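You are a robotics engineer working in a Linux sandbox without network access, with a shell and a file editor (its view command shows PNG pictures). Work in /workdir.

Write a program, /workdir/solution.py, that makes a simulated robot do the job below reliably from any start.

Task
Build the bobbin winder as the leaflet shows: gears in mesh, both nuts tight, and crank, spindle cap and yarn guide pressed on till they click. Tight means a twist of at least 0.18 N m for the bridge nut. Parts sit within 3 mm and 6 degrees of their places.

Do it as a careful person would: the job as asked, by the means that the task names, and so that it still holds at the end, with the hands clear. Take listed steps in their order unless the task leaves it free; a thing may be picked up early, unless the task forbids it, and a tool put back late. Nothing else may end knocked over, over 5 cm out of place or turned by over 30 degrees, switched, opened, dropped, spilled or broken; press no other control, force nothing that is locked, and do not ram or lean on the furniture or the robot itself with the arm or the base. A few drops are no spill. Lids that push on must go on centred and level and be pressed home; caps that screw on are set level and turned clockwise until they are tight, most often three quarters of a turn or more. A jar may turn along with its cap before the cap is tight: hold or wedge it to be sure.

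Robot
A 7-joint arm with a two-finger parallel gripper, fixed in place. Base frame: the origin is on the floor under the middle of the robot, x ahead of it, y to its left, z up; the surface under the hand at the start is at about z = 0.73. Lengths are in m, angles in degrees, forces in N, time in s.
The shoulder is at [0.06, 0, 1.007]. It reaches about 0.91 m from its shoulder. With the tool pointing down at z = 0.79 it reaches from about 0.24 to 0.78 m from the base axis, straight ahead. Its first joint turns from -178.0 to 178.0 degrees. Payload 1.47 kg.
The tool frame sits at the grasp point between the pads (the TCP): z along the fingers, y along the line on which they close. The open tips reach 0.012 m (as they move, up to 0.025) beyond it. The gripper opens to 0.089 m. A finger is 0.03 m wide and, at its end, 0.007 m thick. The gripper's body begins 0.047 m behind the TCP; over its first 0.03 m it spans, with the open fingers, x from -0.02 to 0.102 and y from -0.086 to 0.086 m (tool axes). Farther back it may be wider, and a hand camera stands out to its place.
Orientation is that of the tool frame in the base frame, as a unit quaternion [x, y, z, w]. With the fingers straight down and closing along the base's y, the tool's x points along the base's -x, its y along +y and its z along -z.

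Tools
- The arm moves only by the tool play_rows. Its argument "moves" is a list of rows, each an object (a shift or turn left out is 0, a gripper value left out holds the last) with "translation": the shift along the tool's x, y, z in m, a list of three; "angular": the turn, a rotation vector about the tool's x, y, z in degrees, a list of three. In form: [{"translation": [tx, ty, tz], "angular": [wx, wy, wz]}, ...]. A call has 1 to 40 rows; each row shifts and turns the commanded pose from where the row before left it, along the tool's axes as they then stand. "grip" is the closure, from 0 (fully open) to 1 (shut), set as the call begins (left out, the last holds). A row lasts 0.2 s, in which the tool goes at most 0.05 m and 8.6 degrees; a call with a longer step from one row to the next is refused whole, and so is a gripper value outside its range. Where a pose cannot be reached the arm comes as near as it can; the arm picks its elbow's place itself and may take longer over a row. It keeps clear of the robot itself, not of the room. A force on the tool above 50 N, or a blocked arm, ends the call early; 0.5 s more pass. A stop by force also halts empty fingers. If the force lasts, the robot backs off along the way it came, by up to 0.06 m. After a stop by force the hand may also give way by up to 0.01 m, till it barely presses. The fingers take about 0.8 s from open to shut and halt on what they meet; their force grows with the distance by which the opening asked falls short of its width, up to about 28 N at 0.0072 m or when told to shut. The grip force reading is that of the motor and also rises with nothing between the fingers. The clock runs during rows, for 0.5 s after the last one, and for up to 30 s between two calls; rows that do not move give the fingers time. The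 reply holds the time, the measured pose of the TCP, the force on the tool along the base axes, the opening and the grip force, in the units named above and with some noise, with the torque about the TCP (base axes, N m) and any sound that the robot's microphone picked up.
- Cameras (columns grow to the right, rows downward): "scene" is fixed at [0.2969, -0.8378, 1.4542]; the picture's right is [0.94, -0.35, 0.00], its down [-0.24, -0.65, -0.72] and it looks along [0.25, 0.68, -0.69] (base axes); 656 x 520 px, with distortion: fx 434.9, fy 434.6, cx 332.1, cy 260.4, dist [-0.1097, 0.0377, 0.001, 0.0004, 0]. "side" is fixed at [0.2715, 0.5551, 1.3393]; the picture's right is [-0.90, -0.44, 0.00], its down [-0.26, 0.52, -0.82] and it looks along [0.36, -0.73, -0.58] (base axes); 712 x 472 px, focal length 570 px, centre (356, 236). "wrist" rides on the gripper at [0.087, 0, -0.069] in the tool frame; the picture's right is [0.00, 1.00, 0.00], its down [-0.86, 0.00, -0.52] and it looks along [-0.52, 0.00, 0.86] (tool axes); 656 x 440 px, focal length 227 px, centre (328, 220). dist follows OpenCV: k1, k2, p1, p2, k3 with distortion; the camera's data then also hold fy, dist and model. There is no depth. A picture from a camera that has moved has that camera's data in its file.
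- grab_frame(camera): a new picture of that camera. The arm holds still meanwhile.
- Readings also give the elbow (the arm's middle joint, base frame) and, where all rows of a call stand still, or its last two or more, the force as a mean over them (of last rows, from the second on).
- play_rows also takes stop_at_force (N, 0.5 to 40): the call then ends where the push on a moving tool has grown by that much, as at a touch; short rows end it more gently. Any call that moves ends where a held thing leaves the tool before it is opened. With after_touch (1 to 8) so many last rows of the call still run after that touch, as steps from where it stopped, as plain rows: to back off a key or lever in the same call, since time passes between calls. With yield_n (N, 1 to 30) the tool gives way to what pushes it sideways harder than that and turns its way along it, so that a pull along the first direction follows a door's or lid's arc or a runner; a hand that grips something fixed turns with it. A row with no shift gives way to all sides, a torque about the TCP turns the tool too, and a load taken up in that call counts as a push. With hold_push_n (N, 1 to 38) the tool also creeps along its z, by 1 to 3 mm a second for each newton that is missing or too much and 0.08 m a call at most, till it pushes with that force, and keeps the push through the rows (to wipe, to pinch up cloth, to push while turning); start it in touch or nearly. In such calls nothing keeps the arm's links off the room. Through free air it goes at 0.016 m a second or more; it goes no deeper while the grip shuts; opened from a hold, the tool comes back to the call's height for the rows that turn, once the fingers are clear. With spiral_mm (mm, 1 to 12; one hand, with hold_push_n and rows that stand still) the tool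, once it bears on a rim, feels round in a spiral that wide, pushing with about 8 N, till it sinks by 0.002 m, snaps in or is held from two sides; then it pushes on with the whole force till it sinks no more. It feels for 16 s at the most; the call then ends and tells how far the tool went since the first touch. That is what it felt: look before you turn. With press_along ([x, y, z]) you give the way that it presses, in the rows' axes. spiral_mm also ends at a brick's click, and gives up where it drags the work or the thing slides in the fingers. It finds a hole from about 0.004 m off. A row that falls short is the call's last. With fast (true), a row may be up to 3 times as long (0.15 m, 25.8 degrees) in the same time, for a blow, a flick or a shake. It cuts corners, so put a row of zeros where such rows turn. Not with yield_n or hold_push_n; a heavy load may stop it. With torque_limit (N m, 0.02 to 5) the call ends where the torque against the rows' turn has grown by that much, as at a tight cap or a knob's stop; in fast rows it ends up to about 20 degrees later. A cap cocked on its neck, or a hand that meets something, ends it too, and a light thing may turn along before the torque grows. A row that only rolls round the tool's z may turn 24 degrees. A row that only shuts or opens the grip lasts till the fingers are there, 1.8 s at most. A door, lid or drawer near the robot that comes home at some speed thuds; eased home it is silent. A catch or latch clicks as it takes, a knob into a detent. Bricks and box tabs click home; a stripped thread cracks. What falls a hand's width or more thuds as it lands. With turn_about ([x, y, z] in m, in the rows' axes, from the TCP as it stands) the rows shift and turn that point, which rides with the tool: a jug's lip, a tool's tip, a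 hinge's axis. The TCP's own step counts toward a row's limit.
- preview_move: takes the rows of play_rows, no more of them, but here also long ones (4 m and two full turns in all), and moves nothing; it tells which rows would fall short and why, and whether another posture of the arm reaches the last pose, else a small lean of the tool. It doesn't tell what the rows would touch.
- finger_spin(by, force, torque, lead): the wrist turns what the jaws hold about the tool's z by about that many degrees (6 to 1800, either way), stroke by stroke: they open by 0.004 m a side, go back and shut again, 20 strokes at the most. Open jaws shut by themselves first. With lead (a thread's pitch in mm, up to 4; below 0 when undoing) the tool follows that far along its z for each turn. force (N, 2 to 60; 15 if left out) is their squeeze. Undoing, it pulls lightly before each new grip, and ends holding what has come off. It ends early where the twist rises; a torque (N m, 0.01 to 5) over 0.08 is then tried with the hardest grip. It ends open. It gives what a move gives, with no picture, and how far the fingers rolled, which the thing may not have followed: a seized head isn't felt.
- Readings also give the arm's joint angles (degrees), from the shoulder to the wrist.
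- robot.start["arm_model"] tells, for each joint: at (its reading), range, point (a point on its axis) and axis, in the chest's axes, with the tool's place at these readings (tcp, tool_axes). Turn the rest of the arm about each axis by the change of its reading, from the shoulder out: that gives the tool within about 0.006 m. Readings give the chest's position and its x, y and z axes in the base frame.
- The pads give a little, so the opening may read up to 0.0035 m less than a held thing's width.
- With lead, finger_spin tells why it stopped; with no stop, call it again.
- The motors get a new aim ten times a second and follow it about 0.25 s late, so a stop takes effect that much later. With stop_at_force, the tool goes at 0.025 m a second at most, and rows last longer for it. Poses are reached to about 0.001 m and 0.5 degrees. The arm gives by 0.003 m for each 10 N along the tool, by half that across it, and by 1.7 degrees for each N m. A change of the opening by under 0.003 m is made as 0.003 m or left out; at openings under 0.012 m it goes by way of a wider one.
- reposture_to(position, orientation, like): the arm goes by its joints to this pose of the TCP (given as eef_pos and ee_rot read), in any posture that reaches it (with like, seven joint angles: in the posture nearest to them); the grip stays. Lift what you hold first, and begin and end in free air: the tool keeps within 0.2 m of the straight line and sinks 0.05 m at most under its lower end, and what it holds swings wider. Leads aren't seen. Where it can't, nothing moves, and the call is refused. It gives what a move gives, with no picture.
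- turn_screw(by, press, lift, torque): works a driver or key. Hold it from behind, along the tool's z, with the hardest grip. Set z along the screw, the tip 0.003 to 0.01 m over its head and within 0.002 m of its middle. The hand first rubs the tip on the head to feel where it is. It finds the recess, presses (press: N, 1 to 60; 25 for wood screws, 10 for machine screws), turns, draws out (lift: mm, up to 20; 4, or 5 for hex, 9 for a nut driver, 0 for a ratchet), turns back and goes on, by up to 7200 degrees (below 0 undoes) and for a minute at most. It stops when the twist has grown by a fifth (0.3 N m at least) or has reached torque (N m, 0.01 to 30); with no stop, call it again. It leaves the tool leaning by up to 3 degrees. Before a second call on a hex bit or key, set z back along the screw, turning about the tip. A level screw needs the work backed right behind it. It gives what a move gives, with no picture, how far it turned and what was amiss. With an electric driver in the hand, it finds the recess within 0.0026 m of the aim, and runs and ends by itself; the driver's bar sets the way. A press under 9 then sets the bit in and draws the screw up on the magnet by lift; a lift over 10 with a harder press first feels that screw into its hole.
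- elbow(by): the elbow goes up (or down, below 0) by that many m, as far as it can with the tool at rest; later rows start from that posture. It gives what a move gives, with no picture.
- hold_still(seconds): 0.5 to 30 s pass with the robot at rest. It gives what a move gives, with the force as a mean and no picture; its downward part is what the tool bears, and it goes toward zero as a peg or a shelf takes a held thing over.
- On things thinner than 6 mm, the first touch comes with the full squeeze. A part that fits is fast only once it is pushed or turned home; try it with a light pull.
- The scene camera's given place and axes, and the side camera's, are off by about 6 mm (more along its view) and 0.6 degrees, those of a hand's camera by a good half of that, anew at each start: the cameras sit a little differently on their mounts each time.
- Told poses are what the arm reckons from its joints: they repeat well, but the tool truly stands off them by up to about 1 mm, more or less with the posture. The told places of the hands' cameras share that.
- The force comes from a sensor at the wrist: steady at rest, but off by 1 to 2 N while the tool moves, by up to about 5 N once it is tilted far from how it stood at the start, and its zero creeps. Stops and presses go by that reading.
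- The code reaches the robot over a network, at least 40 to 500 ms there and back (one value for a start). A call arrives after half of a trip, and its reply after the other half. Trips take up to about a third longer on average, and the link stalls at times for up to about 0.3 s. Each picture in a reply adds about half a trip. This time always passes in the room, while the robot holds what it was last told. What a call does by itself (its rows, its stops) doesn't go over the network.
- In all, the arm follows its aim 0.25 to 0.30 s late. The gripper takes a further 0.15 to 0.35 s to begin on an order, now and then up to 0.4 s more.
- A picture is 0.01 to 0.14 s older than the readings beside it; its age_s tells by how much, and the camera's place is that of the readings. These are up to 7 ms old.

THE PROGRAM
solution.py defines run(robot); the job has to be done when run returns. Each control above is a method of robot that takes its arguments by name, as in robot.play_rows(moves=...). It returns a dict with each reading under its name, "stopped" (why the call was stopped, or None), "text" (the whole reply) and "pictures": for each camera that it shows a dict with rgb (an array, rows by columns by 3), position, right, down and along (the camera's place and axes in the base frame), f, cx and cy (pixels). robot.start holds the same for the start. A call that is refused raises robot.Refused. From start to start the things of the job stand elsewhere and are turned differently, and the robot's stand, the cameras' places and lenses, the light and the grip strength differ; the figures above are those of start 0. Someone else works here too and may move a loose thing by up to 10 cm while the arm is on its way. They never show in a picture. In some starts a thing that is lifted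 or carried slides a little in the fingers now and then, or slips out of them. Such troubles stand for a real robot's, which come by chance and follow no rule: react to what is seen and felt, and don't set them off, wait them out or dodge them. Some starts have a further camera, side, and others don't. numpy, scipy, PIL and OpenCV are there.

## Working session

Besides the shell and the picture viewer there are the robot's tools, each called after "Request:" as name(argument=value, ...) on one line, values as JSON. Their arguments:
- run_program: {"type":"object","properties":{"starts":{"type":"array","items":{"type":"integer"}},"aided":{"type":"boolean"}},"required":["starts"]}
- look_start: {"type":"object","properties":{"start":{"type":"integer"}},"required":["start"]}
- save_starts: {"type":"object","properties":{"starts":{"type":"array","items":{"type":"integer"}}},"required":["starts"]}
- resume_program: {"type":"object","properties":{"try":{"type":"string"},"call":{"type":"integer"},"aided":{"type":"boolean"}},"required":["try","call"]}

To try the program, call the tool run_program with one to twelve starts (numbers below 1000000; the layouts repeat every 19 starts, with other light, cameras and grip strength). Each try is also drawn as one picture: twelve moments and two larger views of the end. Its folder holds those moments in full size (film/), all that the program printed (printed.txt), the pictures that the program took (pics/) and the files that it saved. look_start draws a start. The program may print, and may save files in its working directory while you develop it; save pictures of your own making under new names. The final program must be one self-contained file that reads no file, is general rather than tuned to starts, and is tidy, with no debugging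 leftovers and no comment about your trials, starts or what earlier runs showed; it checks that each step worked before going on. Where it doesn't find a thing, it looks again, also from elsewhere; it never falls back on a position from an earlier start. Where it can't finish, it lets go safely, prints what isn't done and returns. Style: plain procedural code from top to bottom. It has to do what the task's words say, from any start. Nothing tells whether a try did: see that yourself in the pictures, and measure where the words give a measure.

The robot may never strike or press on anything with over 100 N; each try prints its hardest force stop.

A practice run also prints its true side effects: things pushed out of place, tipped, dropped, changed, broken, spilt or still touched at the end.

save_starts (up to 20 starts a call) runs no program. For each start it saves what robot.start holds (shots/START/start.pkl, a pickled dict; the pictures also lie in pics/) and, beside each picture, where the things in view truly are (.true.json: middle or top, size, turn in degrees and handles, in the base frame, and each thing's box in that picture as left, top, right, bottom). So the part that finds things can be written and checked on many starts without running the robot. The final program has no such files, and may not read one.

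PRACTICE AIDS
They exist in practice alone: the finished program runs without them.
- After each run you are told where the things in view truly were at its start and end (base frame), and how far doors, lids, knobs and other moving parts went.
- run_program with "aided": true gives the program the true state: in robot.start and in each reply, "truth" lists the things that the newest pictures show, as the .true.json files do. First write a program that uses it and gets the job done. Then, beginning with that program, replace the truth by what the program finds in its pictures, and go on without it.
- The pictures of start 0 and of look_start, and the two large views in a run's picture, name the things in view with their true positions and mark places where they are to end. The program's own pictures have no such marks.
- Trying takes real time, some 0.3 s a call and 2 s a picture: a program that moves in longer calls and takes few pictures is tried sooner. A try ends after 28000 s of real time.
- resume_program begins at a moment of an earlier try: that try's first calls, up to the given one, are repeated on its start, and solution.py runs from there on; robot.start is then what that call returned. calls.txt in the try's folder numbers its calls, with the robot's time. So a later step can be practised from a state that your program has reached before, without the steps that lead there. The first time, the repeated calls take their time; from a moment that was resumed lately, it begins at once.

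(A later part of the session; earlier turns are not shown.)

View /workdir/runs/040_start160/film.png

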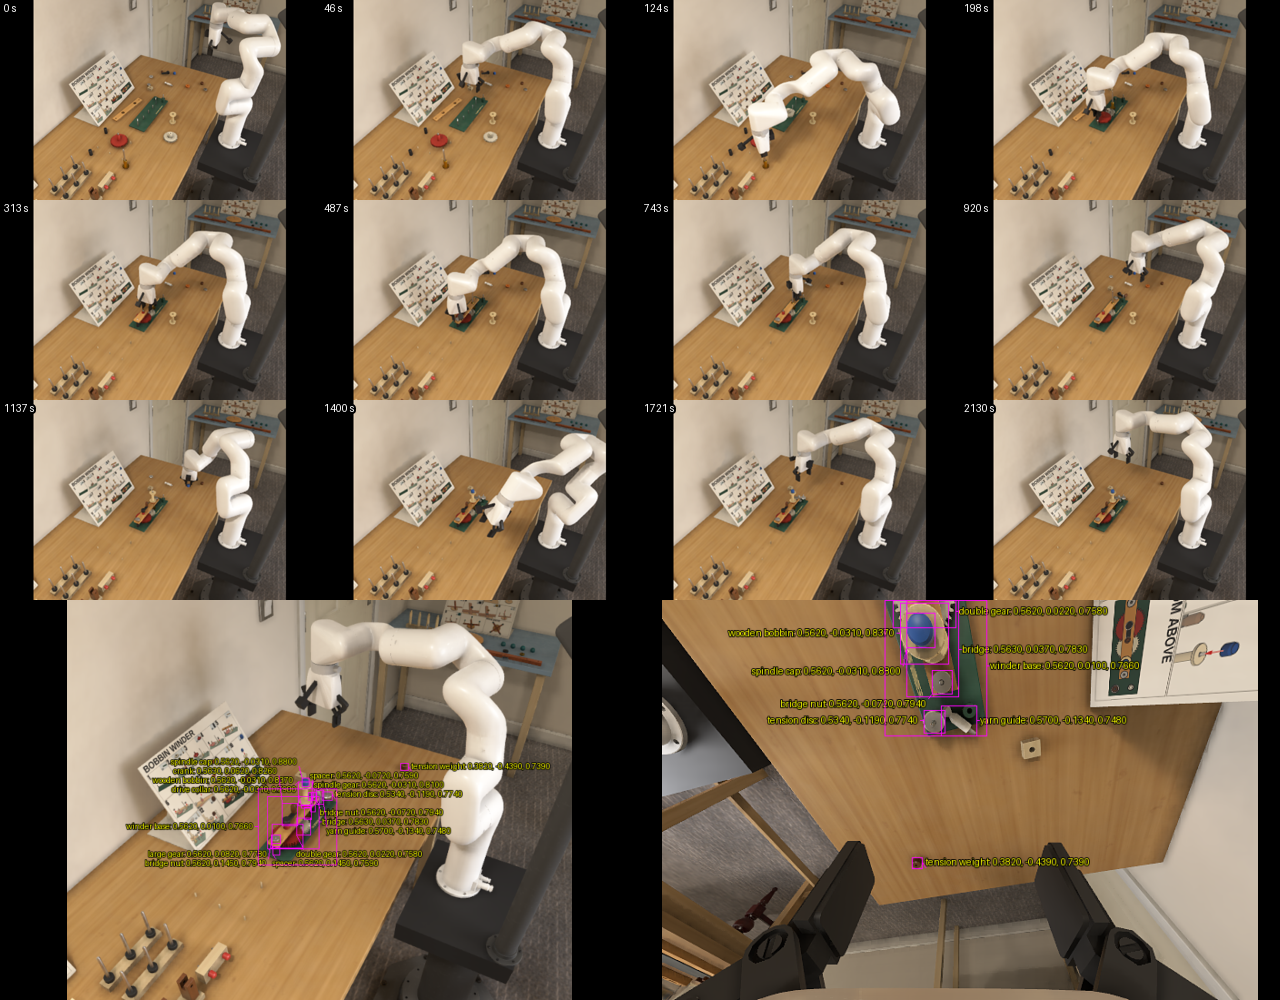

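```bash
cd /workdir && cat src/6_job.py
```

```text
# ------------------------------------------------- keeping track of things

WANTED = ["base", "leaflet"] + [step["name"] for step in STEPS]


def loose_parts():
    return [thing for thing in NOW["things"] if not thing["fitted"] and thing is not NOW["held"]]


def views_from(poses):
    views = []
    for pose in poses:
        try:
            travel(pose, WIDEST)
            views.append(look())
        except Setback as setback:
            print(f"One view is left out: {setback}.")
    return views


def views_of_table(offset):
    """Pictures from two arcs round the shoulder."""
    centre = shift(*NOW["shoulder"][:2], TABLE + 0.25)
    return views_from([centre @ turn("z", bearing + offset) @ hand_pose([radius, 0, 0], 0, 30)
                       for radius, bearings in ((0.38, (48, 16, -16, -48)),
                                                (0.63, (-50, -25, 0, 25, 50)))
                       for bearing in bearings])


def views_of_place(point, height):
    """Pictures of one place from three sides."""
    centre = shift(*point[:2], TABLE + height) @ turn("z", bearing_of(point))
    poses = [centre @ turn("z", azimuth) @ hand_pose([-back, 0, 0], 0, tilt)
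             for azimuth, back, tilt in ((-90, 0.02, 0), (0, 0.03, 0), (0, 0.1, 30), (90, 0.02, 0))]
    return views_from([pose for pose in poses if posture_for(pose) is not None])


def move_winder(pose):
    """Give the base plate a new pose, and take along what is fitted to it."""
    change = pose @ inv(NOW["base"]["pose"])
    for thing in NOW["things"]:
        if thing is NOW["base"] or "step" in thing:
            thing["pose"] = change @ thing["pose"]


def find_base(views):
    """Find the base plate, and learn from its edges how the camera sits on its mount."""
    known, NOW["things"] = NOW["things"], []
    base = search("base", views)
    NOW["things"] = known
    if base is None:
        raise Setback("the base plate isn't in sight")
    if NOW["base"] is None:
        NOW["base"] = dict(base, fitted=True)
        known.append(NOW["base"])
        fit(NOW["base"], views, (5, 5, 0, 0, 0, 3), (9, 7, 5, 4, 3, 2, 1.5, 1.5),
            mount_play=MOUNT_PLAY)
        views += views_of_place(middle_of(base), 0.19)
        fit(NOW["base"], views, (3, 3, 0, 0, 0, 1), (4, 3, 2, 1.5, 1.5, 1.5), mount_play=MOUNT_PLAY)
    else:
        turned = base["pose"][:3, 1] @ NOW["base"]["pose"][:3, 1] < 0
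        move_winder(base["pose"] @ turn("z", 180 * turned))
        follow_base()


def base_as_seen(views):
    """The base plate's pose in these pictures, or None if they don't show it there, and how much
    better than the known pose that suits them."""
    base = NOW["base"]
    known, before = base["pose"], rating(base, views)
    settle(base, views, (3, 3, 0, 0, 0, 1))
    seen, after = base["pose"], rating(base, views)
    base["pose"] = known
    return seen if after > 0.27 else None, after - before


def base_stays(views):
    """Whether pictures that weren't taken for it give no sign that the base plate was pushed."""
    seen, gain = base_as_seen(views)
    return seen is not None and gain < 0.09


def follow_base():
    """Look at the base plate from three sides and mend its pose; tell whether it is in sight."""
    seen, gain = base_as_seen(views_of_place(middle_of(NOW["base"]), 0.24))
    if seen is not None and gain > 0.035:
        move_winder(seen)
    return seen is not None


def is_there(thing, views):
    """Fit a loose thing anew, and tell whether the pictures bear it out."""
    before = thing["pose"]
    settle(thing, views)
    if rating(thing, views) > 0.38:
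        return True
    thing["pose"] = before
    return thing["trusted"]


def check_stance(thing, views):
    """A small part looks much alike however it rests, till it is seen from close by."""
    def mark(pose):
        thing["pose"] = pose
        fit(thing, views, (3, 3, 3 * thing["awkward"], 0, 0, 15), (4, 3, 3, 2, 1.5, 1.5))
        alike = angle_between(thing["pose"][:3, 2], seemed[:3, 2]) < 20
        return rating(thing, views) + 0.02 * alike, alike, thing["pose"]

    views = views + thing.pop("close views", [])
    seemed, spot = thing["pose"], shift(*middle_of(thing)[:2], bottom_of(thing))
    poses = [seemed] + [spot @ turn("z", yaw) @ rest for rest in thing["rests"]
                        for yaw in range(0, 360, 360 if stands(rest) else 30)]
    _, alike, best = max(map(mark, poses), key=lambda entry: entry[0])
    thing["pose"] = seemed if alike else best
    if not alike:
        thing["close views"] = views
        raise Setback(f"the {thing['name']} rests otherwise than it seemed")


def check_loose_parts(views, parts):
    """Forget those of the parts that the pictures should show and don't."""
    for thing in parts:
        shown = [view for view in best_views(thing, views) if share_in_sight(thing, view) > 0.7]
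        before = thing["pose"]
        if shown and not is_there(thing, shown):
            lose(thing)
        elif norm(thing["pose"][:3, 3] - before[:3, 3]) < 3 * MM:
            thing["pose"] = before


def missing():
    names = [thing["name"] for thing in NOW["things"]]
    return [name for name in KIT for _ in range(WANTED.count(name) - names.count(name))]


def find_part(name, views):
    """Search for a part: round where it was lost, all over the table and, if it is needed now,
    on other things."""
    if name not in NOW["lost"]:
        usual = KIT[name]["rests"][:2 if name == "crank" else 1]
        return search(name, views, rests=usual) or search(name, views)
    area = NOW["lost"][name][:2] + np.array([[-0.15], [0.15]])
    found = [search(name, views, area)]
    if not found[0] or found[0]["rating"] < 0.6:
        found.append(search(name, views))
        if name == NOW["needed"]:
            found.append(search(name, views, area, askew=True))
    return max(filter(None, found), key=lambda thing: thing["rating"] - 0.05 * thing["awkward"],
               default=None)


def take_stock():
    """Look the table over, and find whatever isn't known or is no longer where it was."""
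    views = views_of_table((0, 9, -9)[NOW["surveys"] % 3])
    NOW["surveys"] += 1
    if not views:
        raise Setback("the table can't be looked over")
    if NOW["base"] is None:
        map_table(views)
    if NOW["base"] is None or not (base_stays(best_views(NOW["base"], views)) or follow_base()):
        find_base(views)
    check_loose_parts(views, loose_parts())
    for place in NOW["lost"].values():
        views += views_of_place(place, 0.21)
    for name in missing():
        thing = find_part(name, views)
        if thing:
            # A part that turns up where it was missed merely looks odd from some sides.
            thing["trusted"] = norm(middle_of(thing) - NOW["lost"].pop(name, UP)) < 4 * MM
            NOW["things"].append(thing)
        if thing and name == "leaflet":
            thing["fitted"] = True
            close_off(thing)
    map_clutter(views)
    NOW["in doubt"] = False


# ------------------------------------------------------ taking and putting

def gap_between(a, b):
    return cKDTree(placed(a["pose"], a["hull"])).query(placed(b["pose"], b["hull"]))[0].min()


def first_grasp(parts, step):
    for planner, thing in product((grasp_to_fit, grasp_to_move), parts):
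        gather_obstacles(thing)
        grasp = planner(thing, step)
        if grasp:
            return thing, grasp
    return None


def push_clear(thing, way):
    """Push a part out of a place where it can't be gripped."""
    if way is None:
        raise Setback(f"the {thing['name']} can't be reached")
    travel(shift(z=HOVER) @ way[0], 0)
    reach(shift(z=0.04) @ way[0])
    if feel_way(way[0], step=4 * MM) < 3 * MM:
        feel_way(way[1])
        reach(shift(*0.005 * unit((way[0] - way[1])[:3, 3])) @ NOW["hand"])
    raise Setback(f"the {thing['name']} had to be pushed clear")


def choose_part(step):
    """A loose part for a step, or one that is in its way, and the grasp to take it with."""
    if NOW["in doubt"] or not any(thing["name"] == step["name"] for thing in loose_parts()):
        take_stock()
    parts = [thing for thing in loose_parts() if thing["name"] == step["name"]]
    if not parts:
        raise Setback(f"the {step['name']} isn't in sight")
    parts = [thing for thing in parts if thing["awkward"]] or parts
    parts.sort(key=lambda thing: norm(middle_of(thing) - place_of(step)[:3, 3]))
    if choice := first_grasp(parts, step):
        return choice
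    # What looks like clutter close by may be a mere shadow, and the fingers go in by feel.
    for thing in parts:
        gaps = cKDTree(placed(thing["pose"], thing["hull"])).query(NOW["clutter"])[0]
        NOW["clutter"], thing["awkward"] = NOW["clutter"][gaps > 0.035], True
    if choice := first_grasp(parts, step):
        return choice
    thing = parts[0]
    gather_obstacles(thing)
    way = way_to_push(thing)
    # Where no push is to be had, a slanting hand may need room for some way round the part.
    for other in sorted(loose_parts(), key=lambda other: gap_between(thing, other)):
        if (other["name"] != thing["name"] and not other["shifted"]
                and gap_between(thing, other) < (0.03 if way else 0.1)):
            gather_obstacles(other)
            for grasp in ways_to_move(other, other["rests"][0]):
                other["shifted"] = True
                return other, grasp
    try:
        push_clear(thing, way)
    finally:
        lose(thing)


def lift_clear(least, force):
    """Lift the held part straight up, at least so far, and till it is off any pin; tell whether
    it came free with less than this force."""
    thing = NOW["held"]
    gather_obstacles()
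    outline = cKDTree(placed(thing["pose"], thing["hull"])[:, :2])
    near = outline.query(NOW["obstacles"][:, :2], distance_upper_bound=0.01)[0] < 0.01
    rise = max(least, np.max(NOW["obstacles"][near, 2], initial=TABLE) + 0.015 - bottom_of(thing))
    return (rise <= 0 or feel_way(shift(z=rise) @ NOW["hand"], force, 5 * MM) < 0.012
            or not NOW["stopped"])


def let_go():
    """Open the fingers a little and draw them back."""
    thing, hand = NOW["held"], NOW["hand"]
    NOW["held"] = None
    set_opening(thing["width"] + RELEASE_ROOM)
    move(hand @ shift(z=-0.06), 0.012)
    return thing


def take(thing, grasp):
    """Close in on a part, looking twice on the way, grip it and lift it."""
    if not stands(thing["pose"]):
        thing["pose"] = grasp["twin"]
    hand = grasp["twin"] @ grasp["tool"]
    travel(hand @ shift(z=-HOVER), grasp["opening"])
    views = []
    for _ in range(2):
        views.append(look())
        near = [other for other in loose_parts() if other is not thing
                and norm(middle_of(other) - middle_of(thing)) < 0.15 + other["size"]]
        if not is_there(thing, views[-1:]):
            lose(thing)
        check_loose_parts(views[-1:], near)
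        if NOW["in doubt"]:
            raise Setback("something is no longer where it was")
        planned, hand = hand, turned_like(thing, grasp["twin"]) @ grasp["tool"]
        if norm((hand - planned)[:3, 3]) > 6 * MM:
            raise Setback(f"the {thing['name']} stands a little elsewhere")
        reach(hand @ shift(z=-0.035))
    if thing["strayed"] and is_small(thing):
        check_stance(thing, views)
    if feel_way(hand, step=4 * MM) > 3 * MM:
        NOW["failed grasps"].append(hand)
        lose(thing)
        raise Setback(f"the fingers met something beside the {thing['name']}")
    set_opening(0)
    if abs(NOW["opening"] - grasp["width"]) > 3.5 * MM:
        NOW["failed grasps"].append(hand)
        NOW["in vain"].append((thing["name"], middle_of(thing)))
        lose(thing)
        raise Setback(f"the fingers didn't get hold of the {thing['name']}")
    centred = shift(y=-(inv(NOW["hand"]) @ hand)[1, 3])
    thing.update({"in hand": centred @ inv(NOW["hand"]) @ thing["pose"], "width": grasp["width"],
                  "on table": grasp.get("down", grasp["twin"]) @ grasp["tool"]})
    NOW["held"] = thing
    if not lift_clear(0.03, 6):
        NOW["failed grasps"].append(hand)
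        move(hand, 2.5 * MM)
        lose(let_go())
        raise Setback(f"the {thing['name']} doesn't come free")


def resting(thing, pose):
    """The pose nearest to this one in which a thing rests on the table."""
    ups = [rest[2, :3] for rest in thing["rests"]]
    if thing["period"] < 360:
        ups = [placed(turn("z", heading(pose[2]) - heading(up)), up) for up in ups]
    up = pose[:3, :3] @ max(ups, key=lambda up: up @ pose[2, :3])
    pose = turned_about(placed(pose, thing["middle"]), spin(np.cross(up, UP))) @ pose
    return shift(z=TABLE - placed(pose, thing["hull"])[:, 2].min()) @ pose


def set_down(hand):
    """Set the part down on the table, with the hand at about this pose."""
    thing = NOW["held"]
    pose = resting(thing, hand @ thing["in hand"])
    hand = pose @ inv(thing["in hand"])
    # It may have slid down in the fingers by as much as it stood over their tips.
    tips = placed(hand, fingertip(thing["width"]) * UP)
    slide = max(11 * MM, placed(pose, thing["hull"])[:, 2].max() - tips[2])
    travel(shift(z=slide + 0.014) @ hand)
    if feel_way(shift(z=-7 * MM) @ hand, 3, 2 * MM) > slide + 7 * MM:
        under = placed(thing["pose"], thing["hull"]) - 0.01 * UP
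        NOW["clutter"] = np.vstack([NOW["clutter"], under])
        raise Setback(f"something lies where the {thing['name']} was to be set down")
    let_go()["pose"] = pose
    if thing["awkward"]:
        lose(thing)


def put_aside():
    """Set the held part down on a free spot, or else where it was taken."""
    thing = NOW["held"]
    if not lift_clear(0, 15):
        raise Setback(f"the {thing['name']} doesn't come free")
    stance = resting(thing, thing["on table"] @ thing["in hand"])
    downs = [way_down(shift(*(spot - placed(stance, thing["middle"])) * [1, 1, 0]) @ stance,
                      inv(thing["in hand"]), thing["width"], 0.03, range(0, 360, 15))
             for spot in free_spots(thing)]
    set_down(next((down["hand"] for down in downs if down), thing["on table"]))
    lose(thing)


def get_clear():
    """After a setback: put down what is held, and take the hand away from the work."""
    for tries_left in range(4, 0, -1):
        try:
            play([STILL] * 4)
            if NOW["held"] and tries_left > 1:
                put_aside()
            elif NOW["held"]:
                feel_way(shift(z=TABLE - bottom_of(NOW["held"])) @ NOW["hand"], 3)
                lose(let_go())
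            else:
                if NOW["grip"] == 1:
                    set_opening(NOW["opening"] + RELEASE_ROOM)
                reach(NOW["hand"] @ shift(z=-0.05))
            return
        except Exception as setback:
            print(f"While getting clear: {setback}.")


# ---------------------------------------------------------------- building

ATTEMPTS = 12
TIGHT = 0.21  # N m, with a margin over the 0.18 that the bridge nuts need
DABS = [placed(turn("z", 360 * k / count), np.array([radius * MM, 0, 0]))
        for radius, count in ((0, 1), (1.7, 6), (3.2, 9)) for k in range(count)]


def rolling(angle, rate):
    """Rows that turn the hand about its own axis, clockwise as seen from behind it."""
    count = int(abs(angle) / rate) + 1
    return [dict(STILL, angular=[0, 0, float(angle / count)])] * count


def roll(angle, rate=20, nudge=np.zeros(3)):
    """Shift the hand by a nudge in the base's axes, and then roll it."""
    first = dict(STILL, translation=(nudge @ NOW["hand"][:3, :3]).tolist())
    play([first] + rolling(angle, rate) + [STILL])


def thread_on(step):
    """Bring the held part over its pin and lower it by feel till it rests."""
    thing = NOW["held"]
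    gather_obstacles()
    # The grasp came out a little otherwise than planned, which may use up some of the margin.
    NOW["slack"] += 1.5 * MM
    way = way_in(step, inv(thing["in hand"]), thing["width"])
    if way is None:
        raise Setback(f"there is no room to bring the {thing['name']} in")
    over, hand = step["entry"] - step["rest"], way["hand"]
    travel(shift(z=over + 0.02) @ hand)
    view = look()
    if share_in_sight(NOW["base"], view) > 0.3 and rating(NOW["base"], [view]) < 0.2:
        raise Setback("the base plate is no longer where it was")
    reach(shift(z=over + 5 * MM) @ hand)
    guide, below = thing["name"] == "yarn guide", shift(z=-8 * MM)
    for attempt in range(len(DABS) if guide else 8):
        # A part may have slid in the fingers, so it may touch a little early or late.
        if feel_way(below @ hand) > 11 * MM and guide:
            feel_way(below @ hand, 10)
        height = NOW["hand"][2, 3] - hand[2, 3]
        if height < -7 * MM and not (NOW["stopped"] or step["falls"]):
            break
        if height < min(6.5 * MM, 0.6 * over):
            return
        if guide:
            # Rubbing would tip it in the fingers, so it dabs round the socket's hole instead.
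            move(shift(z=max(over - height, 0) + 4 * MM) @ NOW["hand"], 5 * MM)
            hand = shift(*DABS[attempt]) @ way["hand"]
            reach(shift(z=NOW["hand"][2, 3] - hand[2, 3]) @ hand)
        elif "gear" in thing["name"] and height < over - 8 * MM:
            # Turn till the teeth find their gaps, and ease back so that their flanks come free.
            side, angle = (-1) ** attempt, min(thing["period"], 24)
            rows = rolling(side * angle, 1.5) + rolling(-side * 2.4, 0.5) + [STILL] * 2
            play(rows, hold_push_n=4)
            hand = hand @ turn("z", side * (angle - 2.4))
        else:
            play([STILL] * 5, hold_push_n=8, spiral_mm=5, press_along=(-hand[2, :3]).tolist())
            hand = shift(*(NOW["hand"] - hand)[:2, 3]) @ hand
            reach(shift(z=NOW["hand"][2, 3] - hand[2, 3] + 1.5 * MM) @ hand, 1)
    raise Setback(f"the {thing['name']} doesn't go home")


def is_seated(thing, views):
    seat = thing["pose"]
    settle(thing, views, (1.5, 1.5, 1.5, 0, 0, 2), 2 * MM)
    seen = rating(thing, views) > 0.3 and norm((thing["pose"] - seat)[:3, 3]) < 9 * MM
    thing["pose"] = turned_like(dict(thing, pose=seat), thing["pose"])
    return seen


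def check_seat(thing):
    """Look whether a part that has been let go is at its place; if in doubt, from all sides."""
    if thing["trusted"]:
        thing["trusted"] = False
        return
    view = look()
    seated = is_seated(thing, [view])
    if seated and base_stays([view]):
        return
    NOW["in doubt"] = not follow_base()
    if seated or is_seated(thing, best_views(thing, views_of_place(middle_of(thing), 0.24))):
        thing["trusted"] = True
        raise Setback(f"the {thing['name']} needed a second look")
    lose(thing)
    raise Setback(f"the {thing['name']} isn't at its place")


def hand_over(thing, height, width, yaws):
    """Bring the hand over a fitted part and look at it; tell the pose at which the fingertips,
    this far apart, stand at this height on the part."""
    gather_obstacles(thing)
    way = way_down(thing["pose"] @ shift(z=height + fingertip(width)), POINTING_DOWN, width,
                   0.05, yaws)
    if way is None:
        raise Setback(f"there is no room for the hand at the {thing['name']}")
    before = thing["pose"]
    travel(shift(z=0.05) @ way["hand"], width + RELEASE_ROOM if width else 0)
    check_seat(thing)
    return shift(*(thing["pose"] - before)[:3, 3]) @ way["hand"]


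def free_roll(hand, opening, step):
    """How far the hand can roll one way before it nears something or the end of its wrist."""
    angle = 0
    while (abs(NOW["joints"][6] + angle + step) < 120
           and hand_clearance(hand @ turn("z", angle + step), opening) > 3 * MM):
        angle += step
    return angle


def nut_stroke(hand, angle):
    """Grip the nut, turn it, open and roll back; tell the twist at the end of the turn."""
    width, free = GRIPS["nut"][0]["width"], NOW["hand"][:3, 3]
    set_opening(0)
    if abs(NOW["opening"] - width) > 3.5 * MM:
        raise Setback("the fingers didn't get hold of the nut")
    gripping, sink = NOW["hand"][:3, 3], (0.4 + angle / 360) * MM
    roll(angle, 12, -sink * UP)
    # The nut draws the hand toward its stud: the next stroke begins nearer to there.
    drawn = (gripping + NOW["hand"][:3, 3]) / 2 - free
    twist = NOW["twist"]
    set_opening(width + RELEASE_ROOM)
    twist = NOW["twist"] - twist
    roll(-angle, 20, 0.6 * np.r_[drawn[:2], hand[2, 3] - free[2]] + sink * UP)
    return twist


def tighten(nut):
    """Run a nut down its thread, stroke by stroke, till the wrist feels that it is tight."""
    width = GRIPS["nut"][0]["width"]
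    across = heading((inv(NOW["base"]["pose"]) @ nut["pose"])[:, 0])
    hand = hand_over(nut, 3.5 * MM - nut["step"]["loose"], width, np.arange(0, 360, 30) - across)
    reach(shift(z=0.02) @ hand)
    if feel_way(hand, step=4 * MM) > 3 * MM:
        raise Setback("the fingers met something beside the nut")
    gather_obstacles(nut)
    ahead, back = [free_roll(hand, width + PICK_ROOM, step) for step in (3, -3)]
    stroke, stiff = max(ahead - back, 20), 0
    roll(back)
    for _ in range(int(4000 / stroke)):
        stiff += nut_stroke(hand, min(stroke, 60) if stiff else stroke) > 0.06
        if stiff < 2:
            continue
        start = NOW["hand"]
        note(NOW["robot"].finger_spin(by=min(stroke, 60), force=28, torque=TIGHT, lead=1))
        NOW["grip"], tight = None, "torque asked" in (NOW["stopped"] or "")
        play([STILL] * 2)
        if tight:
            move(shift(z=0.06) @ NOW["hand"], 0.012)
            return
        move(start, 0.004)
        stiff = 1
    raise Setback("the nut isn't tight")


def crank_error(crank):
    """Look from three sides how far the crank is turned anticlockwise from its place."""
    def mark(angle):
        crank["pose"] = seat @ turn("z", angle)
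        fit(crank, views, (1.5, 1.5, 1.5, 0, 0, 4), (3, 2, 1.5, 1.5))
        return rating(crank, views) - abs(angle) / 1000, heading((inv(seat) @ crank["pose"])[:, 0])

    seat = shift(z=crank["step"]["loose"]) @ place_of(crank["step"])
    views = views_of_place(middle_of(crank), 0.2)
    error = max(map(mark, range(-42, 43, 6)))[1]
    crank["pose"] = seat @ turn("z", error)
    return error


def point_crank(crank):
    """Turn the crank on its shaft till its knob points as the leaflet shows."""
    width = GRIPS["crank"][0]["width"]
    for allowed in (3, 4, 5):
        error = crank_error(crank)
        if abs(error) < allowed:
            return
        hand = hand_over(crank, 4 * MM, width, (0, 180))
        reach(shift(z=0.02) @ hand)
        if feel_way(hand, step=4 * MM) > 3 * MM:
            raise Setback("the fingers met something beside the crank")
        set_opening(0)
        roll(error, 2)
        set_opening(width + RELEASE_ROOM)
        move(shift(z=0.05) @ NOW["hand"], 0.012)
    raise Setback("the crank doesn't point the right way")


def press_home(thing):
    """Press on a part with shut fingers, harder and harder, till it clicks."""
    hand = hand_over(thing, thing["step"]["press at"], 0, range(0, 360, 15))
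    reach(shift(z=0.015) @ hand)
    feel_way(shift(z=-5 * MM) @ hand, 3)
    # Under a push the arm gives outward; leaning the push inward makes up for that.
    inward = unit((NOW["shoulder"] - hand[:3, 3]) * [1, 1, 0])
    along = unit((0.2 * inward - UP) @ hand[:3, :3]).tolist()
    for force in (12, 20, 27, 33, 38, 38):
        if not NOW["clicked"]:
            play([STILL] * 6, hold_push_n=force, press_along=along)
    reach(shift(z=0.05) @ hand, 3)
    if not NOW["clicked"]:
        raise Setback(f"the {thing['name']} hasn't clicked")


def put_in_place(step):
    """Fetch the part of a step, by way of the table if need be, and put it on its pin."""
    for _ in range(5):
        thing, grasp = choose_part(step)
        take(thing, grasp)
        if "down" not in grasp:
            break
        set_down(thing["on table"])
    else:
        raise Setback(f"the {thing['name']} can't be taken the right way")
    NOW["clicked"] = False
    thread_on(step)
    let_go()
    seat = turned_like(dict(thing, pose=shift(z=step["loose"]) @ place_of(step)), thing["pose"])
    thing.update(pose=seat, fitted=True, trusted=False, step=step)
    check_seat(thing)
    return thing


def do_step(step):
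    NOW["needed"] = step["name"]
    for _ in range(ATTEMPTS):
        try:
            if NOW["in doubt"]:
                take_stock()
            thing = next((thing for thing in NOW["things"] if thing.get("step") is step), None)
            thing = thing or put_in_place(step)
            if step["name"] == "nut":
                tighten(thing)
            if step["name"] == "crank":
                point_crank(thing)
            if step["press at"]:
                press_home(thing)
            thing["pose"] = shift(z=-step["loose"]) @ thing["pose"]
            return True
        except Exception as setback:
            print(f"Beginning again: {setback}.")
            get_clear()
    return False


def run(robot):
    NOW.update({"robot": robot, "things": [], "held": None, "base": None, "lost": {}, "surveys": 0,
                "in vain": [], "failed grasps": [], "in doubt": True, "clicked": False,
                "dropped": set(), "grip": None, "clutter": np.zeros((0, 3))})
    learn_arm(robot.start)
    note(robot.start)
    learn_mount(robot.start["pictures"]["wrist"])
    left = list(STEPS)
    while left and do_step(left[0]):
        left.pop(0)
    get_clear()
    if left:
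        print("Not done: " + ", ".join(step["name"] for step in left) + ".")
    else:
        print("The bobbin winder is built.")
```

```bash
cd /workdir && cat src/5_plan.py
```

```text
# ------------------------------------------------------- choosing a grasp

def grip_between(width, closing, *lines):
    touches = [np.linspace(a, b, 9) * MM for a, b in lines]
    return dict(width=width * MM, closing=np.array(closing, float), touches=touches)


def grip_across(width, z0, z1):
    return grip_between(width, (0, 1, 0), [(0, 0, z0), (0, 0, z1)])


def grip_along(length, x=0):
    return grip_between(length, (0, 0, 1), [(x - 2, 0, length / 2), (x + 2, 0, length / 2)])


def bridge_grips(*places):
    return [grip_between(36, (1, 0, 0), [(0, y, 3.5), (0, y, 10)]) for y in places]


# Where the pads may hold each part. The first grip is the one that it is fitted with.
GRIPS = {
    "double gear": [grip_across(18, 28, 37)],
    "spindle gear": [grip_across(7.8, 98, 128), grip_across(17.2, 20, 50)],
    "large gear": [grip_across(17.5, 42, 66)],
    "spacer": [grip_across(18, 25, 38)],
    "bridge": bridge_grips(0, 40, -40),
    "nut": [grip_across(26, 4.5, 12)],
    "crank": [grip_across(24, 5, 16),
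              grip_between(65, (1, 0, 0), [(-12, 0, 12), (-12, 0, 16)],
                           [(53.6, 0, 18), (53.6, 0, 24)]),
              grip_between(16, (0, 0, 1), [(0, -8, 8), (0, 8, 8)])],
    "drive collar": [grip_across(30, 4, 12)],
    "bobbin": [grip_across(40, 54, 66)],
    "spindle cap": [grip_across(22, 5, 14)],
    "tension disc": [grip_across(32, 3.5, 9)],
    "yarn guide": [grip_across(16, 28, 42), grip_along(66)],
    "tension weight": [grip_across(24, 7.5, 16)],
}
# More grips, to get a part out of an awkward place.
SPARE_GRIPS = {
    "double gear": [grip_along(37)],
    "spindle gear": [grip_across(7.8, 58, 84)],
    "large gear": [grip_across(17, 1, 10)],
    "spacer": [grip_across(18, 12, 26), grip_along(38)],
    "bridge": bridge_grips(75, -75, 105, -105),
    "nut": [grip_along(12)],
    "crank": [grip_between(18.6, closing, [(44.3, 0, 19), (44.3, 0, 33)])
              for closing in ((1, 0, 0), (0, 1, 0))] + [grip_along(40, 44.3)],
    "drive collar": [grip_along(12)],
    "bobbin": [grip_across(15, 26, 40), grip_along(66)],
    "spindle cap": [grip_along(18)],
    "tension disc": [grip_along(9)],
    "yarn guide": [grip_across(16, 14, 28)],
    "tension weight": [grip_along(18)],
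}
TILTS = (0, 15, -15, 25, -25, 35, -35, 45, -45, 55, -55)
PICK_ROOM, RELEASE_ROOM, HOVER = 14 * MM, 8 * MM, 0.09


def stands(pose):
    return abs(pose[2, 2]) > 0.985


def is_small(thing):
    return thing["size"] < 0.018


def twins_of(thing):
    """The poses in which a thing would look as it does, in groups that differ by a turn about
    the vertical alone. A round thing's y is level in all of them."""
    pose = thing["pose"]
    if thing["period"] == 360:
        return [[pose]]
    if stands(pose):
        return [[pose @ turn("z", angle) for angle in range(0, 360, 15)]]
    ends = [pose] + [flipped(thing)] * (thing["name"] in EITHER_WAY_UP)
    return [[end @ turn("z", heading(-end[2, :3]))] for end in ends]


def turned_like(thing, earlier):
    """A thing's pose, and for a round thing the one of its twins nearest to an earlier pose."""
    if thing["period"] == 360:
        return thing["pose"]
    change = inv(thing["pose"]) @ earlier
    return thing["pose"] @ turn("z", heading([change[0, 0] + change[1, 1],
                                              change[1, 0] - change[0, 1]]))


def pad_places(thing, grip, axes, stances):
    """The tool's pose in a part's frame with these axes that gives the pads the best hold, with
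    the hand off the part's other places and off the table in all the stances, and its cost.
    For an awkward part, poses to either side of that follow."""
    tip, touches = fingertip(grip["width"]), [touch @ axes[:3, :3] for touch in grip["touches"]]
    offsets = lattice(np.arange(-20, 21), [0], np.arange(-36, 25, 0.5))
    places = np.vstack(touches).mean(0) + offsets * MM
    holds = []
    for touch in touches:
        x, _, z = np.moveaxis(touch - places[:, None], 2, 0)
        side = 0.015 - np.abs(x)
        margin = np.minimum(side, np.minimum(tip - z, z - tip + 0.038))
        holds.append(((margin / (2 * MM)).clip(0, 1) * (1 + 10 * side - (tip - z))).mean(1))
    corners = np.vstack([corners_of(hand_boxes(grip["width"] + room)).reshape(-1, 3)
                         for room in (0, PICK_ROOM)])
    for stance in stances:
        rise = (stance @ axes)[2]
        holds.append(9 * (places @ rise[:3] + rise[3] + (corners @ rise[:3]).min() > 1.4 * MM))
    hull = thing["hull"][::3] @ axes[:3, :3]
    for aside in (0, -6, 6, -11, 11) if thing["awkward"] else (0,):
        hold = np.min(holds, 0) * (offsets[:, 0] == aside if aside else 1)
        good = np.argsort(-hold)[:np.sum(hold > 0.4)]
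        for k in good[::1 + len(good) // (6 if aside else 50)]:
            if all(gaps_to_hand(hull - places[k], grip["width"] + room).min() > MM
                   for room in (4 * MM, PICK_ROOM)):
                yield axes @ shift(*places[k]), 6 * (1 - min(hold[k], 1)) + abs(aside) / 3
                break


def grasps_of(thing, grips, goal, steepest):
    """Ways to take a thing such that the hand leans by no more than steepest once it is in the
    goal stance, the handiest first."""
    grasps = []
    floors = bottom_of(thing) + np.array([1, 8, 15]) * MM if thing["awkward"] else [TABLE]
    for twins, floor in product(twins_of(thing), floors):
        stance = shift(z=-floor) @ twins[0]
        for grip, side, tilt in product(grips, (1, -1), TILTS):
            down = -np.sign(stance[2, 2]) * UP if stands(stance) else -stance[2, :3]
            y, axes = side * grip["closing"], np.eye(4)
            if abs(y @ down) > 0.6 or abs(y @ goal[2, :3]) > 0.2:
                continue
            if thing["awkward"]:
                down = unit(down - y * (y @ down))
            y = unit(y - down * (y @ down))
            axes[:3, :3] = np.array([np.cross(y, down), y, down]).T
            axes = axes @ turn("y", tilt)
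            lean = angle_between((goal @ axes)[:3, 2], -UP)
            if lean > steepest:
                continue
            off = thing["skin"].mean(0) - np.vstack(grip["touches"]).mean(0)
            lever = abs(off @ np.cross(y, stance[2, :3])) / MM
            for (tool, cost), twin in product(pad_places(thing, grip, axes, [stance, goal]), twins):
                hand = twin @ tool
                roll = abs(wrapped(heading(hand[:, 0]) - bearing_of(hand[:3, 3])))
                # With the camera on the low side of the hand, it sees the part at a flat angle.
                flat = max(0, -np.degrees(np.arcsin(hand[2, 0])) - 25)
                cost += max(abs(tilt), lean) / 15 + (roll / 90) ** 2 + flat / 4 + lever / 12
                if flat < 15:
                    grasps.append(dict(twin=twin, tool=tool, width=grip["width"], cost=cost * MM))
    return sorted(grasps, key=lambda grasp: grasp["cost"])


def merit_of(poses, opening):
    """The room that the hand has at these poses, less something for a strained arm."""
    merit = 0.012
    for pose in poses:
        merit = min(merit, hand_clearance(pose, opening))
        if merit < 2.5 * MM:
            return None
    postures = [posture_for(pose) for pose in (poses[0], poses[-1])]
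    if any(joints is None or arm_clearance(joints) < 0 for joints in postures):
        return None
    strain = max(max(0, 65 - joints[3]) / 5 + max(0, 15 - abs(joints[5])) / 3
                 + max(0, abs(joints[6]) - 140) / 8 + abs(joints[4]) / 45 for joints in postures)
    return merit - strain * MM


def best_of(options, judge):
    """The option with the most merit for its cost; options come cheapest first."""
    best, best_worth = None, -np.inf
    for option in options:
        if 0.012 - option["cost"] < best_worth + 0.5 * MM:
            break
        merit = judge(option)
        if merit is not None and merit - option["cost"] > best_worth:
            best, best_worth = option, merit - option["cost"]
    return best


def approach_of(hand):
    return [hand @ shift(z=-back) for back in (0, 0.015, 0.035, 0.06, HOVER)]


def pick_merit(grasp):
    """The merit of a grasp, less if one like it has failed and none if two have. Where room is
    short, the fingers open less for it."""
    hand = grasp["twin"] @ grasp["tool"]
    poses = approach_of(hand)
    failures = sum(norm(placed(hand - other, 0.02 * UP)) < 0.015
                   and abs(hand[:3, 1] @ other[:3, 1]) > 0.85 for other in NOW["failed grasps"])
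    for room, doubt in ((PICK_ROOM, 0), (PICK_ROOM / 2, 5 * MM)) if failures < 2 else ():
        grasp["opening"] = grasp["width"] + room
        merit = merit_of(poses[:-1] + [shift(z=0.03) @ hand] + poses[-1:], grasp["opening"])
        if merit is not None:
            return merit - doubt - 8 * MM * failures
    return None


def way_down(target, tool, width, height, yaws):
    """The best yaw about the target's z at which to lower a held part to it from a height."""
    options = []
    for yaw in yaws:
        pose = turned_about(target[:3, 3], turn("z", yaw)) @ target
        hand = pose @ tool
        roll = abs(wrapped(heading(hand[:, 0]) - bearing_of(hand[:3, 3])))
        options.append(dict(yaw=yaw, pose=pose, hand=hand, cost=(roll / 90) ** 2 * MM))

    def judge(option):
        above = [shift(z=rise) @ option["hand"] for rise in spaced(0, height, 0.015)]
        option["merit"] = merit_of(approach_of(option["hand"])[:4] + above, width + RELEASE_ROOM)
        return option["merit"]

    return best_of(sorted(options, key=lambda option: option["cost"]), judge)


def free_spots(thing):
    """Roomy places on the table within easy reach, the handiest first."""
    spots = lattice(*[spaced(*span, 0.02) for span in WORK_AREA.T], [TABLE])
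    tall = NOW["obstacles"][NOW["slack"] < 5 * MM]
    room = np.minimum(cKDTree(tall[:, :2]).query(spots[:, :2])[0], NOW["table"][cells_of(spots)])
    radius = norm((spots - NOW["shoulder"])[:, :2], axis=1)
    worth = (room.clip(0, 0.11) - (np.abs(radius - 0.51) - 0.07).clip(0)
             - 0.1 * norm(spots - middle_of(thing), axis=1))
    worth[room < norm(thing["hull"][:, :2] - thing["middle"][:2], axis=1).max() + 0.025] = -9
    chosen = []
    while len(chosen) < 3 and worth.max() > -1:
        chosen.append(spots[np.argmax(worth)])
        worth[norm(spots - chosen[-1], axis=1) < 0.09] = -9
    return chosen


def grasp_to_fit(thing, step):
    """A grasp with which a thing can go straight to its place in the winder, or None."""
    guide, known = thing["name"] == "yarn guide", {}
    if thing["awkward"] or not (stands(thing["pose"]) or guide):
        return None

    def judge(grasp):
        merit = pick_merit(grasp)
        key = grasp["tool"].tobytes()
        if merit is not None and key not in known:
            known[key] = way_in(step, grasp["tool"], grasp["width"])
        return None if merit is None or known[key] is None else min(merit, known[key]["merit"])

    stance = shift(z=-12.5 * MM) if guide else UPRIGHT
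    return best_of(grasps_of(thing, GRIPS[thing["name"]][:1], stance, 56 if guide else 1), judge)


def ways_to_move(thing, stance):
    """Grasps of a thing, each with a pose in this stance to set it down in."""
    grips = GRIPS[thing["name"]] + SPARE_GRIPS[thing["name"]] * thing["awkward"]
    # A small part can only be turned over if it is let go a little above the table.
    fall = shift(z=7 * MM * is_small(thing))
    grasps, spots = grasps_of(thing, grips, fall @ stance, 56), free_spots(thing)
    for _ in range(3):
        grasp = best_of(grasps, pick_merit)
        for spot in spots if grasp else ():
            yaws = range(0, 360, 15)
            while down := way_down(shift(*spot) @ stance, grasp["tool"], grasp["width"] + 6 * MM,
                                   0.03, yaws):
                yield dict(grasp, down=down["pose"])
                yaws = [yaw for yaw in yaws if abs(wrapped(yaw - down["yaw"])) > 70]
        grasps = [other for other in grasps if grasp and other["tool"] is not grasp["tool"]]


def grasp_to_move(thing, step, hops=2):
    """A grasp, with a pose to set the thing down in, that brings it nearer to being fitted."""
    ready = max(thing["rests"], key=lambda rest: rest[2, 2])
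    for grasp in ways_to_move(thing, ready):
        if grasp_to_fit(dict(thing, pose=grasp["down"], awkward=False), step):
            return grasp
    for stance in thing["rests"] * (hops > 1):
        for grasp in islice(ways_to_move(thing, stance), 4):
            if grasp_to_move(dict(thing, pose=grasp["down"], awkward=False), step, hops - 1):
                return grasp
    return None


def way_to_push(thing):
    """Where the shut fingers begin and end a push that gives a thing more room, or None."""
    hull, length = placed(thing["pose"], thing["hull"]), 0.03 + thing["size"] / 2
    centre = shift(*middle_of(thing)[:2], bottom_of(thing) + 3 * MM + fingertip(0))
    pushes = []
    for angle, azimuth in product(range(0, 360, 15), (0, 90, 180, 270)):
        lane = centre @ turn("z", heading(thing["pose"][:, 1]) + angle)
        x, y, _ = placed(inv(lane), hull).T
        rear = x[np.abs(y) < 0.02].min()
        poses = [lane @ hand_pose([along, 0, 0], azimuth)
                 for along in np.linspace(rear - 0.026, rear - 0.01 + length, 8)]
        gaps = [NOW["tree"].query(hull[::5] + share * length * lane[:3, 0])[0]
                for share in (0.3, 0.6, 1)]
        crowding = np.mean(1 / np.clip(gaps, MM, 0.04))
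        pushes.append((crowding, approach_of(poses[0])[::-1] + poses))
    for _, poses in sorted(pushes, key=lambda push: push[0]):
        if merit_of(poses, 0) is not None:
            return poses[-8], poses[-1]
    return None


# ------------------------------------------------------------- the leaflet

def step_of(name, at, seat, entry, yaw=0, loose=0.0, let_go=None, press_at=0):
    """Heights over the table, in mm: seat, of the part's foot at the end; entry, of what it is
    threaded on; let_go, where the hand has to stop. It stays loose mm higher till it is made
    fast, and may be pressed home press_at mm over its foot."""
    return {"name": name, "place": shift(*np.r_[at, seat] * MM) @ turn("z", yaw),
            "entry": (entry - seat) * MM, "loose": loose * MM, "falls": let_go is not None,
            "rest": ((let_go or seat) - seat + loose) * MM, "press at": press_at * MM}


STEPS = [
    step_of("double gear", DOUBLE_PIN, 10, 40),
    step_of("spindle gear", SPINDLE_PIN, 10, 40),
    step_of("large gear", LARGE_PIN, 10, 40),
    step_of("spacer", FAR_STUD, 10, 72),
    step_of("spacer", NEAR_STUD, 10, 72),
    step_of("bridge", (0, 26.5), 48, 151),
    step_of("nut", FAR_STUD, 58, 72, loose=5.8),
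    step_of("nut", NEAR_STUD, 58, 72, loose=5.8),
    step_of("crank", LARGE_PIN, 76, 87, yaw=-90, loose=1.5, press_at=16),
    step_of("drive collar", SPINDLE_PIN, 62, 151, let_go=92),
    step_of("bobbin", SPINDLE_PIN, 74, 151),
    step_of("spindle cap", SPINDLE_PIN, 141, 151, loose=1.3, press_at=18),
    step_of("tension disc", POST, 40, 72),
    step_of("yarn guide", SOCKET, 12, 25.5, loose=1, press_at=66),
    step_of("tension weight", POST, 49, 72),
]


def place_of(step):
    return NOW["base"]["pose"] @ step["place"]


def way_in(step, tool, width):
    """How the hand best stands when it brings a part to its place, or None."""
    keyed = KIT[step["name"]]["period"] == 360
    yaws = [0] if keyed else np.arange(0, 360, 15) - heading(tool[:, 1])
    return way_down(shift(z=step["rest"]) @ place_of(step), tool, width,
                    step["entry"] - step["rest"] + 0.03, yaws)
```

```bash
cd /workdir && cat src/4_motion.py
```

```text
# ------------------------------------------------------------------ the arm

STILL = {"translation": [0, 0, 0], "angular": [0, 0, 0]}
POINTING_DOWN = turn("x", 180)


class Setback(Exception):
    """A step didn't work, and has to be begun afresh."""


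def learn_arm(start):
    model = start["arm_model"]
    chest = shift(*start["chest position"])
    chest[:3, :3] = np.array(start["chest axes"]).T
    tool = shift(*model["tcp"])
    tool[:3, :3] = Rotation.from_matrix(np.array(model["tool_axes"]).T).as_matrix()
    NOW["arm"] = dict(at=np.array(model["at"]), range=np.array(model["range"]), tool=chest @ tool,
                      points=placed(chest, np.array(model["point"])),
                      axes=unit(np.array(model["axis"]) @ chest[:3, :3].T))
    NOW["shoulder"] = NOW["arm"]["points"][0]


def arm_at(joints):
    """The tool's pose at these joint angles, and a point and the direction of each joint's axis."""
    arm, pose, points, axes = NOW["arm"], np.eye(4), [], []
    for point, axis, angle in zip(arm["points"], arm["axes"], np.radians(joints - arm["at"])):
        points.append(placed(pose, point))
        axes.append(pose[:3, :3] @ axis)
        swing = spin(axis * angle)
        swing[:3, 3] = point - swing[:3, :3] @ point
        pose = pose @ swing
    return pose @ arm["tool"], np.array(points), np.array(axes)


def bearing_of(point):
    return heading(point - NOW["shoulder"])


def posture_for(pose):
    """Joint angles with the elbow straight up that reach a pose, or None."""
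    bearing = bearing_of(placed(pose, -0.2 * UP))
    roll = np.clip(wrapped(bearing - heading(pose[:, 0])), -165, 165)
    joints = np.array([bearing, 20, 0, 110, 0, 50, roll])
    low, high = NOW["arm"]["range"].T + [[5], [-5]]
    low[3] = 30
    for _ in range(25):
        reached, points, axes = arm_at(joints)
        miss = np.r_[pose[:3, 3] - reached[:3, 3], 0.3 * rotation_vector(pose @ inv(reached))]
        if norm(miss) < 0.3 * MM:
            return joints
        effect = np.vstack([np.cross(axes, reached[:3, 3] - points).T, 0.3 * axes.T])
        effect[:, 2] = 0
        step = effect.T @ np.linalg.solve(effect @ effect.T + 3e-5 * np.eye(6), miss)
        joints = np.clip(joints + np.degrees(step * min(1, 0.4 / np.abs(step).max())), low, high)
    return None


def hand_pose(point, azimuth, tilt=0):
    """The fingers lean by tilt toward the azimuth, and the camera is on that side."""
    return shift(*point) @ turn("z", azimuth) @ turn("y", -tilt) @ POINTING_DOWN


def between(start, goal, share):
    step = spin(share * rotation_vector(inv(start) @ goal))
    return shift(*share * (goal[:3, 3] - start[:3, 3])) @ start @ step


# ---------------------------------------------------------- keeping clear

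def gather_obstacles(without=None):
    """Collect the points to keep clear of, each with the slack that its doubt allows."""
    things = [thing for thing in NOW["things"] if thing is not without and thing is not NOW["held"]]
    sure = [placed(thing["pose"], thing["hull"]) for thing in things]
    for thing in [thing for thing in things if thing["name"] == "leaflet"]:
        rim = placed(thing["pose"], thing["rim"])
        sure += [rim - share * (rim[:, 2:] - TABLE) * UP for share in spaced(0, 1, 0.1)]
    sure = np.vstack([np.zeros((0, 3))] + sure)
    points = np.vstack([sure, NOW["clutter"]])
    slack = np.r_[np.zeros(len(sure)), np.where(NOW["clutter"][:, 2] < TABLE + 0.014, 8, 3) * MM]
    keep = np.unique(np.round(points / (3 * MM)).astype(int) @ [1, 1 << 12, 1 << 24], True)[1]
    NOW["obstacles"], NOW["slack"] = points[keep], slack[keep]
    NOW["tree"] = cKDTree(NOW["obstacles"])


def gaps_to_hand(local, opening):
    """Distances of points in the tool frame from the hand; below 0 inside it."""
    boxes = hand_boxes(opening)
    out = np.maximum(boxes[:, 0::2] - local[:, None], local[:, None] - boxes[:, 1::2])
    return (norm(out.clip(0), axis=2) + out.max(2).clip(None, 0)).min(1)


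def hand_clearance(pose, opening):
    local = placed(inv(pose), NOW["obstacles"])
    near = (np.abs(local - [0.027, 0, -0.13]) < [0.115, 0.12, 0.19]).all(1)
    return np.min(gaps_to_hand(local[near], opening) + NOW["slack"][near], initial=0.03)


def arm_clearance(joints):
    """How far the wrist and the forearm stay from the obstacles."""
    pose, points, axes = arm_at(joints)
    spine = np.vstack([line(points[5], points[5] - 0.3 * axes[4], 0.03)[0],
                       line(points[5], placed(pose, -0.24 * UP), 0.03)[0], points[5]])
    return NOW["tree"].query(spine, distance_upper_bound=0.1)[0].min() - 0.062


def lowest_point(pose, opening):
    return placed(pose, corners_of(hand_boxes(opening)))[..., 2].min() - TABLE


def load_clearance(pose, opening):
    """How far the hand and what it holds stay from the obstacles and the table."""
    gap = min(hand_clearance(pose, opening), lowest_point(pose, opening))
    if NOW["held"]:
        load = placed(pose @ NOW["held"]["in hand"], NOW["held"]["hull"][::5])
        gap = min(gap, load[:, 2].min() - TABLE,
                  NOW["tree"].query(load, distance_upper_bound=0.03)[0].min())
    return gap


# ------------------------------------------------------------------ moving

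def note(reply):
    """Keep the readings of a reply; a part that has left the fingers is a setback."""
    hand = shift(*reply["eef_pos"])
    hand[:3, :3] = Rotation.from_quat(reply["ee_rot"]).as_matrix()
    NOW.update(hand=hand, joints=np.array(reply["joint angles"]), opening=reply["opening"],
               twist=np.array(reply["wrist_torque"]) @ hand[:3, 2], stopped=reply.get("stopped"))
    sounds = [row for row in reply.get("text", "").splitlines() if row.startswith("heard")]
    NOW["clicked"] |= any("snap" in sound or "click" in sound for sound in sounds)
    thing = NOW["held"]
    if thing:
        thing["pose"] = hand @ thing["in hand"]
        if NOW["opening"] < 0.4 * thing["width"]:
            NOW["held"] = None
            lose(thing)
            raise Setback(f"the {thing['name']} slipped out of the fingers")


def lose(thing):
    """Forget where a thing is, but for where to begin looking for it."""
    NOW["things"] = [other for other in NOW["things"] if other is not thing]
    NOW["lost"][thing["name"]] = middle_of(thing)
    if "in hand" in thing:
        NOW["dropped"].add(thing["name"])
    NOW["in doubt"] = True


def play(rows, **options):
    for first in range(0, len(rows), 40):
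        note(NOW["robot"].play_rows(moves=rows[first:first + 40], **options))
        if NOW["stopped"]:
            break


def move(goal, step=0.04, pause=1, **options):
    """Take the tool straight from where it is measured to be to the goal."""
    way = inv(NOW["hand"]) @ goal
    count = int(max(norm(way[:3, 3]) / step, np.degrees(norm(rotation_vector(way))) / 7)) + 1
    poses = [between(np.eye(4), way, share) for share in np.linspace(0, 1, count + 1)]
    steps = [inv(a) @ b for a, b in zip(poses, poses[1:])]
    play([{"translation": row[:3, 3].tolist(), "angular": np.degrees(rotation_vector(row)).tolist()}
          for row in steps] + [STILL] * pause, **options)


def reach(goal, tries=2):
    """Move to the goal, and make up for what the arm falls short by."""
    for _ in range(tries):
        miss = inv(NOW["hand"]) @ goal
        if norm(miss[:3, 3]) < 0.7 * MM and norm(rotation_vector(miss)) < np.radians(0.3):
            return
        move(goal, 0.015, 2)


def feel_way(goal, force=4, step=2.5 * MM):
    """Move slowly till the goal or a touch, and tell how far short of the goal that is."""
    way = unit(goal[:3, 3] - NOW["hand"][:3, 3])
    move(goal, step, 2, stop_at_force=force)
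    return (goal[:3, 3] - NOW["hand"][:3, 3]) @ way


def set_opening(opening):
    grip = float(np.clip(1 - opening / WIDEST, 0, 1))
    if grip != NOW["grip"]:
        NOW["grip"] = grip
        play([STILL], grip=grip)
    if opening > 0 and abs(NOW["opening"] - opening) > 4 * MM:
        play([STILL] * 4, grip=grip)


def swing_to(pose, joints, halvings=2):
    """Go by the joints; a way that is refused as too wide a swing is taken in halves."""
    try:
        note(NOW["robot"].reposture_to(
            position=pose[:3, 3].tolist(), like=joints.tolist(),
            orientation=Rotation.from_matrix(pose[:3, :3]).as_quat().tolist()))
    except NOW["robot"].Refused as refusal:
        if not halvings:
            raise Setback(f"the arm refused a move ({refusal})")
        halfway = (NOW["joints"] + joints) / 2
        swing_to(arm_at(halfway)[0], halfway, halvings - 1)
        swing_to(pose, joints, halvings - 1)
    if norm(NOW["hand"][:3, 3] - pose[:3, 3]) > 0.012:
        raise Setback(f"the arm stopped on its way ({NOW['stopped']})")


def raised(pose, height):
    """A pose taken up to this height, and in toward the shoulder as far as it has to be."""
    inward = unit((NOW["shoulder"] - pose[:3, 3]) * [1, 1, 0])
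    for distance in (0, 0.015, 0.03, 0.06, -0.03, 0.1, -0.07):
        higher = shift(*inward * distance + UP * max(0, height - pose[2, 3])) @ pose
        joints = posture_for(higher)
        if joints is not None:
            return higher, joints
    return None, None


def travel(goal, opening=None):
    """Go up, over and down to the goal, as low as leaves room all the way."""
    gather_obstacles()
    start, width = NOW["hand"], max(NOW["opening"], opening or 0)
    at_ends = load_clearance(start, NOW["opening"]), load_clearance(goal, opening or width)
    for rise in (0, 0.02, 0.045, 0.075, 0.11, 0.15, 0.2, 0.26):
        height = max(start[2, 3], goal[2, 3]) + rise
        (first, joints_up), (last, joints_over) = raised(start, height), raised(goal, height)
        if height < start[2, 3] + 2 * MM:
            first, joints_up = start, NOW["joints"]
        if first is None or last is None:
            continue
        shares = np.linspace(0, 1, 3 + int(np.abs(joints_over - joints_up).max() / 2.5))
        postures = [joints_up + share * (joints_over - joints_up) for share in shares]
        upright = [(start, first, NOW["opening"], at_ends[0]),
                   (goal, last, opening or width, at_ends[1])]
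        if (all(arm_clearance(joints) > 0.005 and load_clearance(arm_at(joints)[0], width) > 0.02
                for joints in postures)
                and all(load_clearance(between(low, high, share), wide) > min(gap - MM, 3 * MM)
                        for low, high, wide, gap in upright for share in spaced(0, 1, 0.12))):
            break
    else:
        raise Setback("there is no free way for the arm")
    if first is not start:
        move(first, pause=0)
    if opening is not None:
        set_opening(opening)
    swing_to(last, joints_over)
    move(goal, pause=2)


def look():
    picture = NOW["robot"].grab_frame(camera="wrist")["pictures"]["wrist"]
    return prepared(picture, NOW["hand"], NOW["opening"])
```

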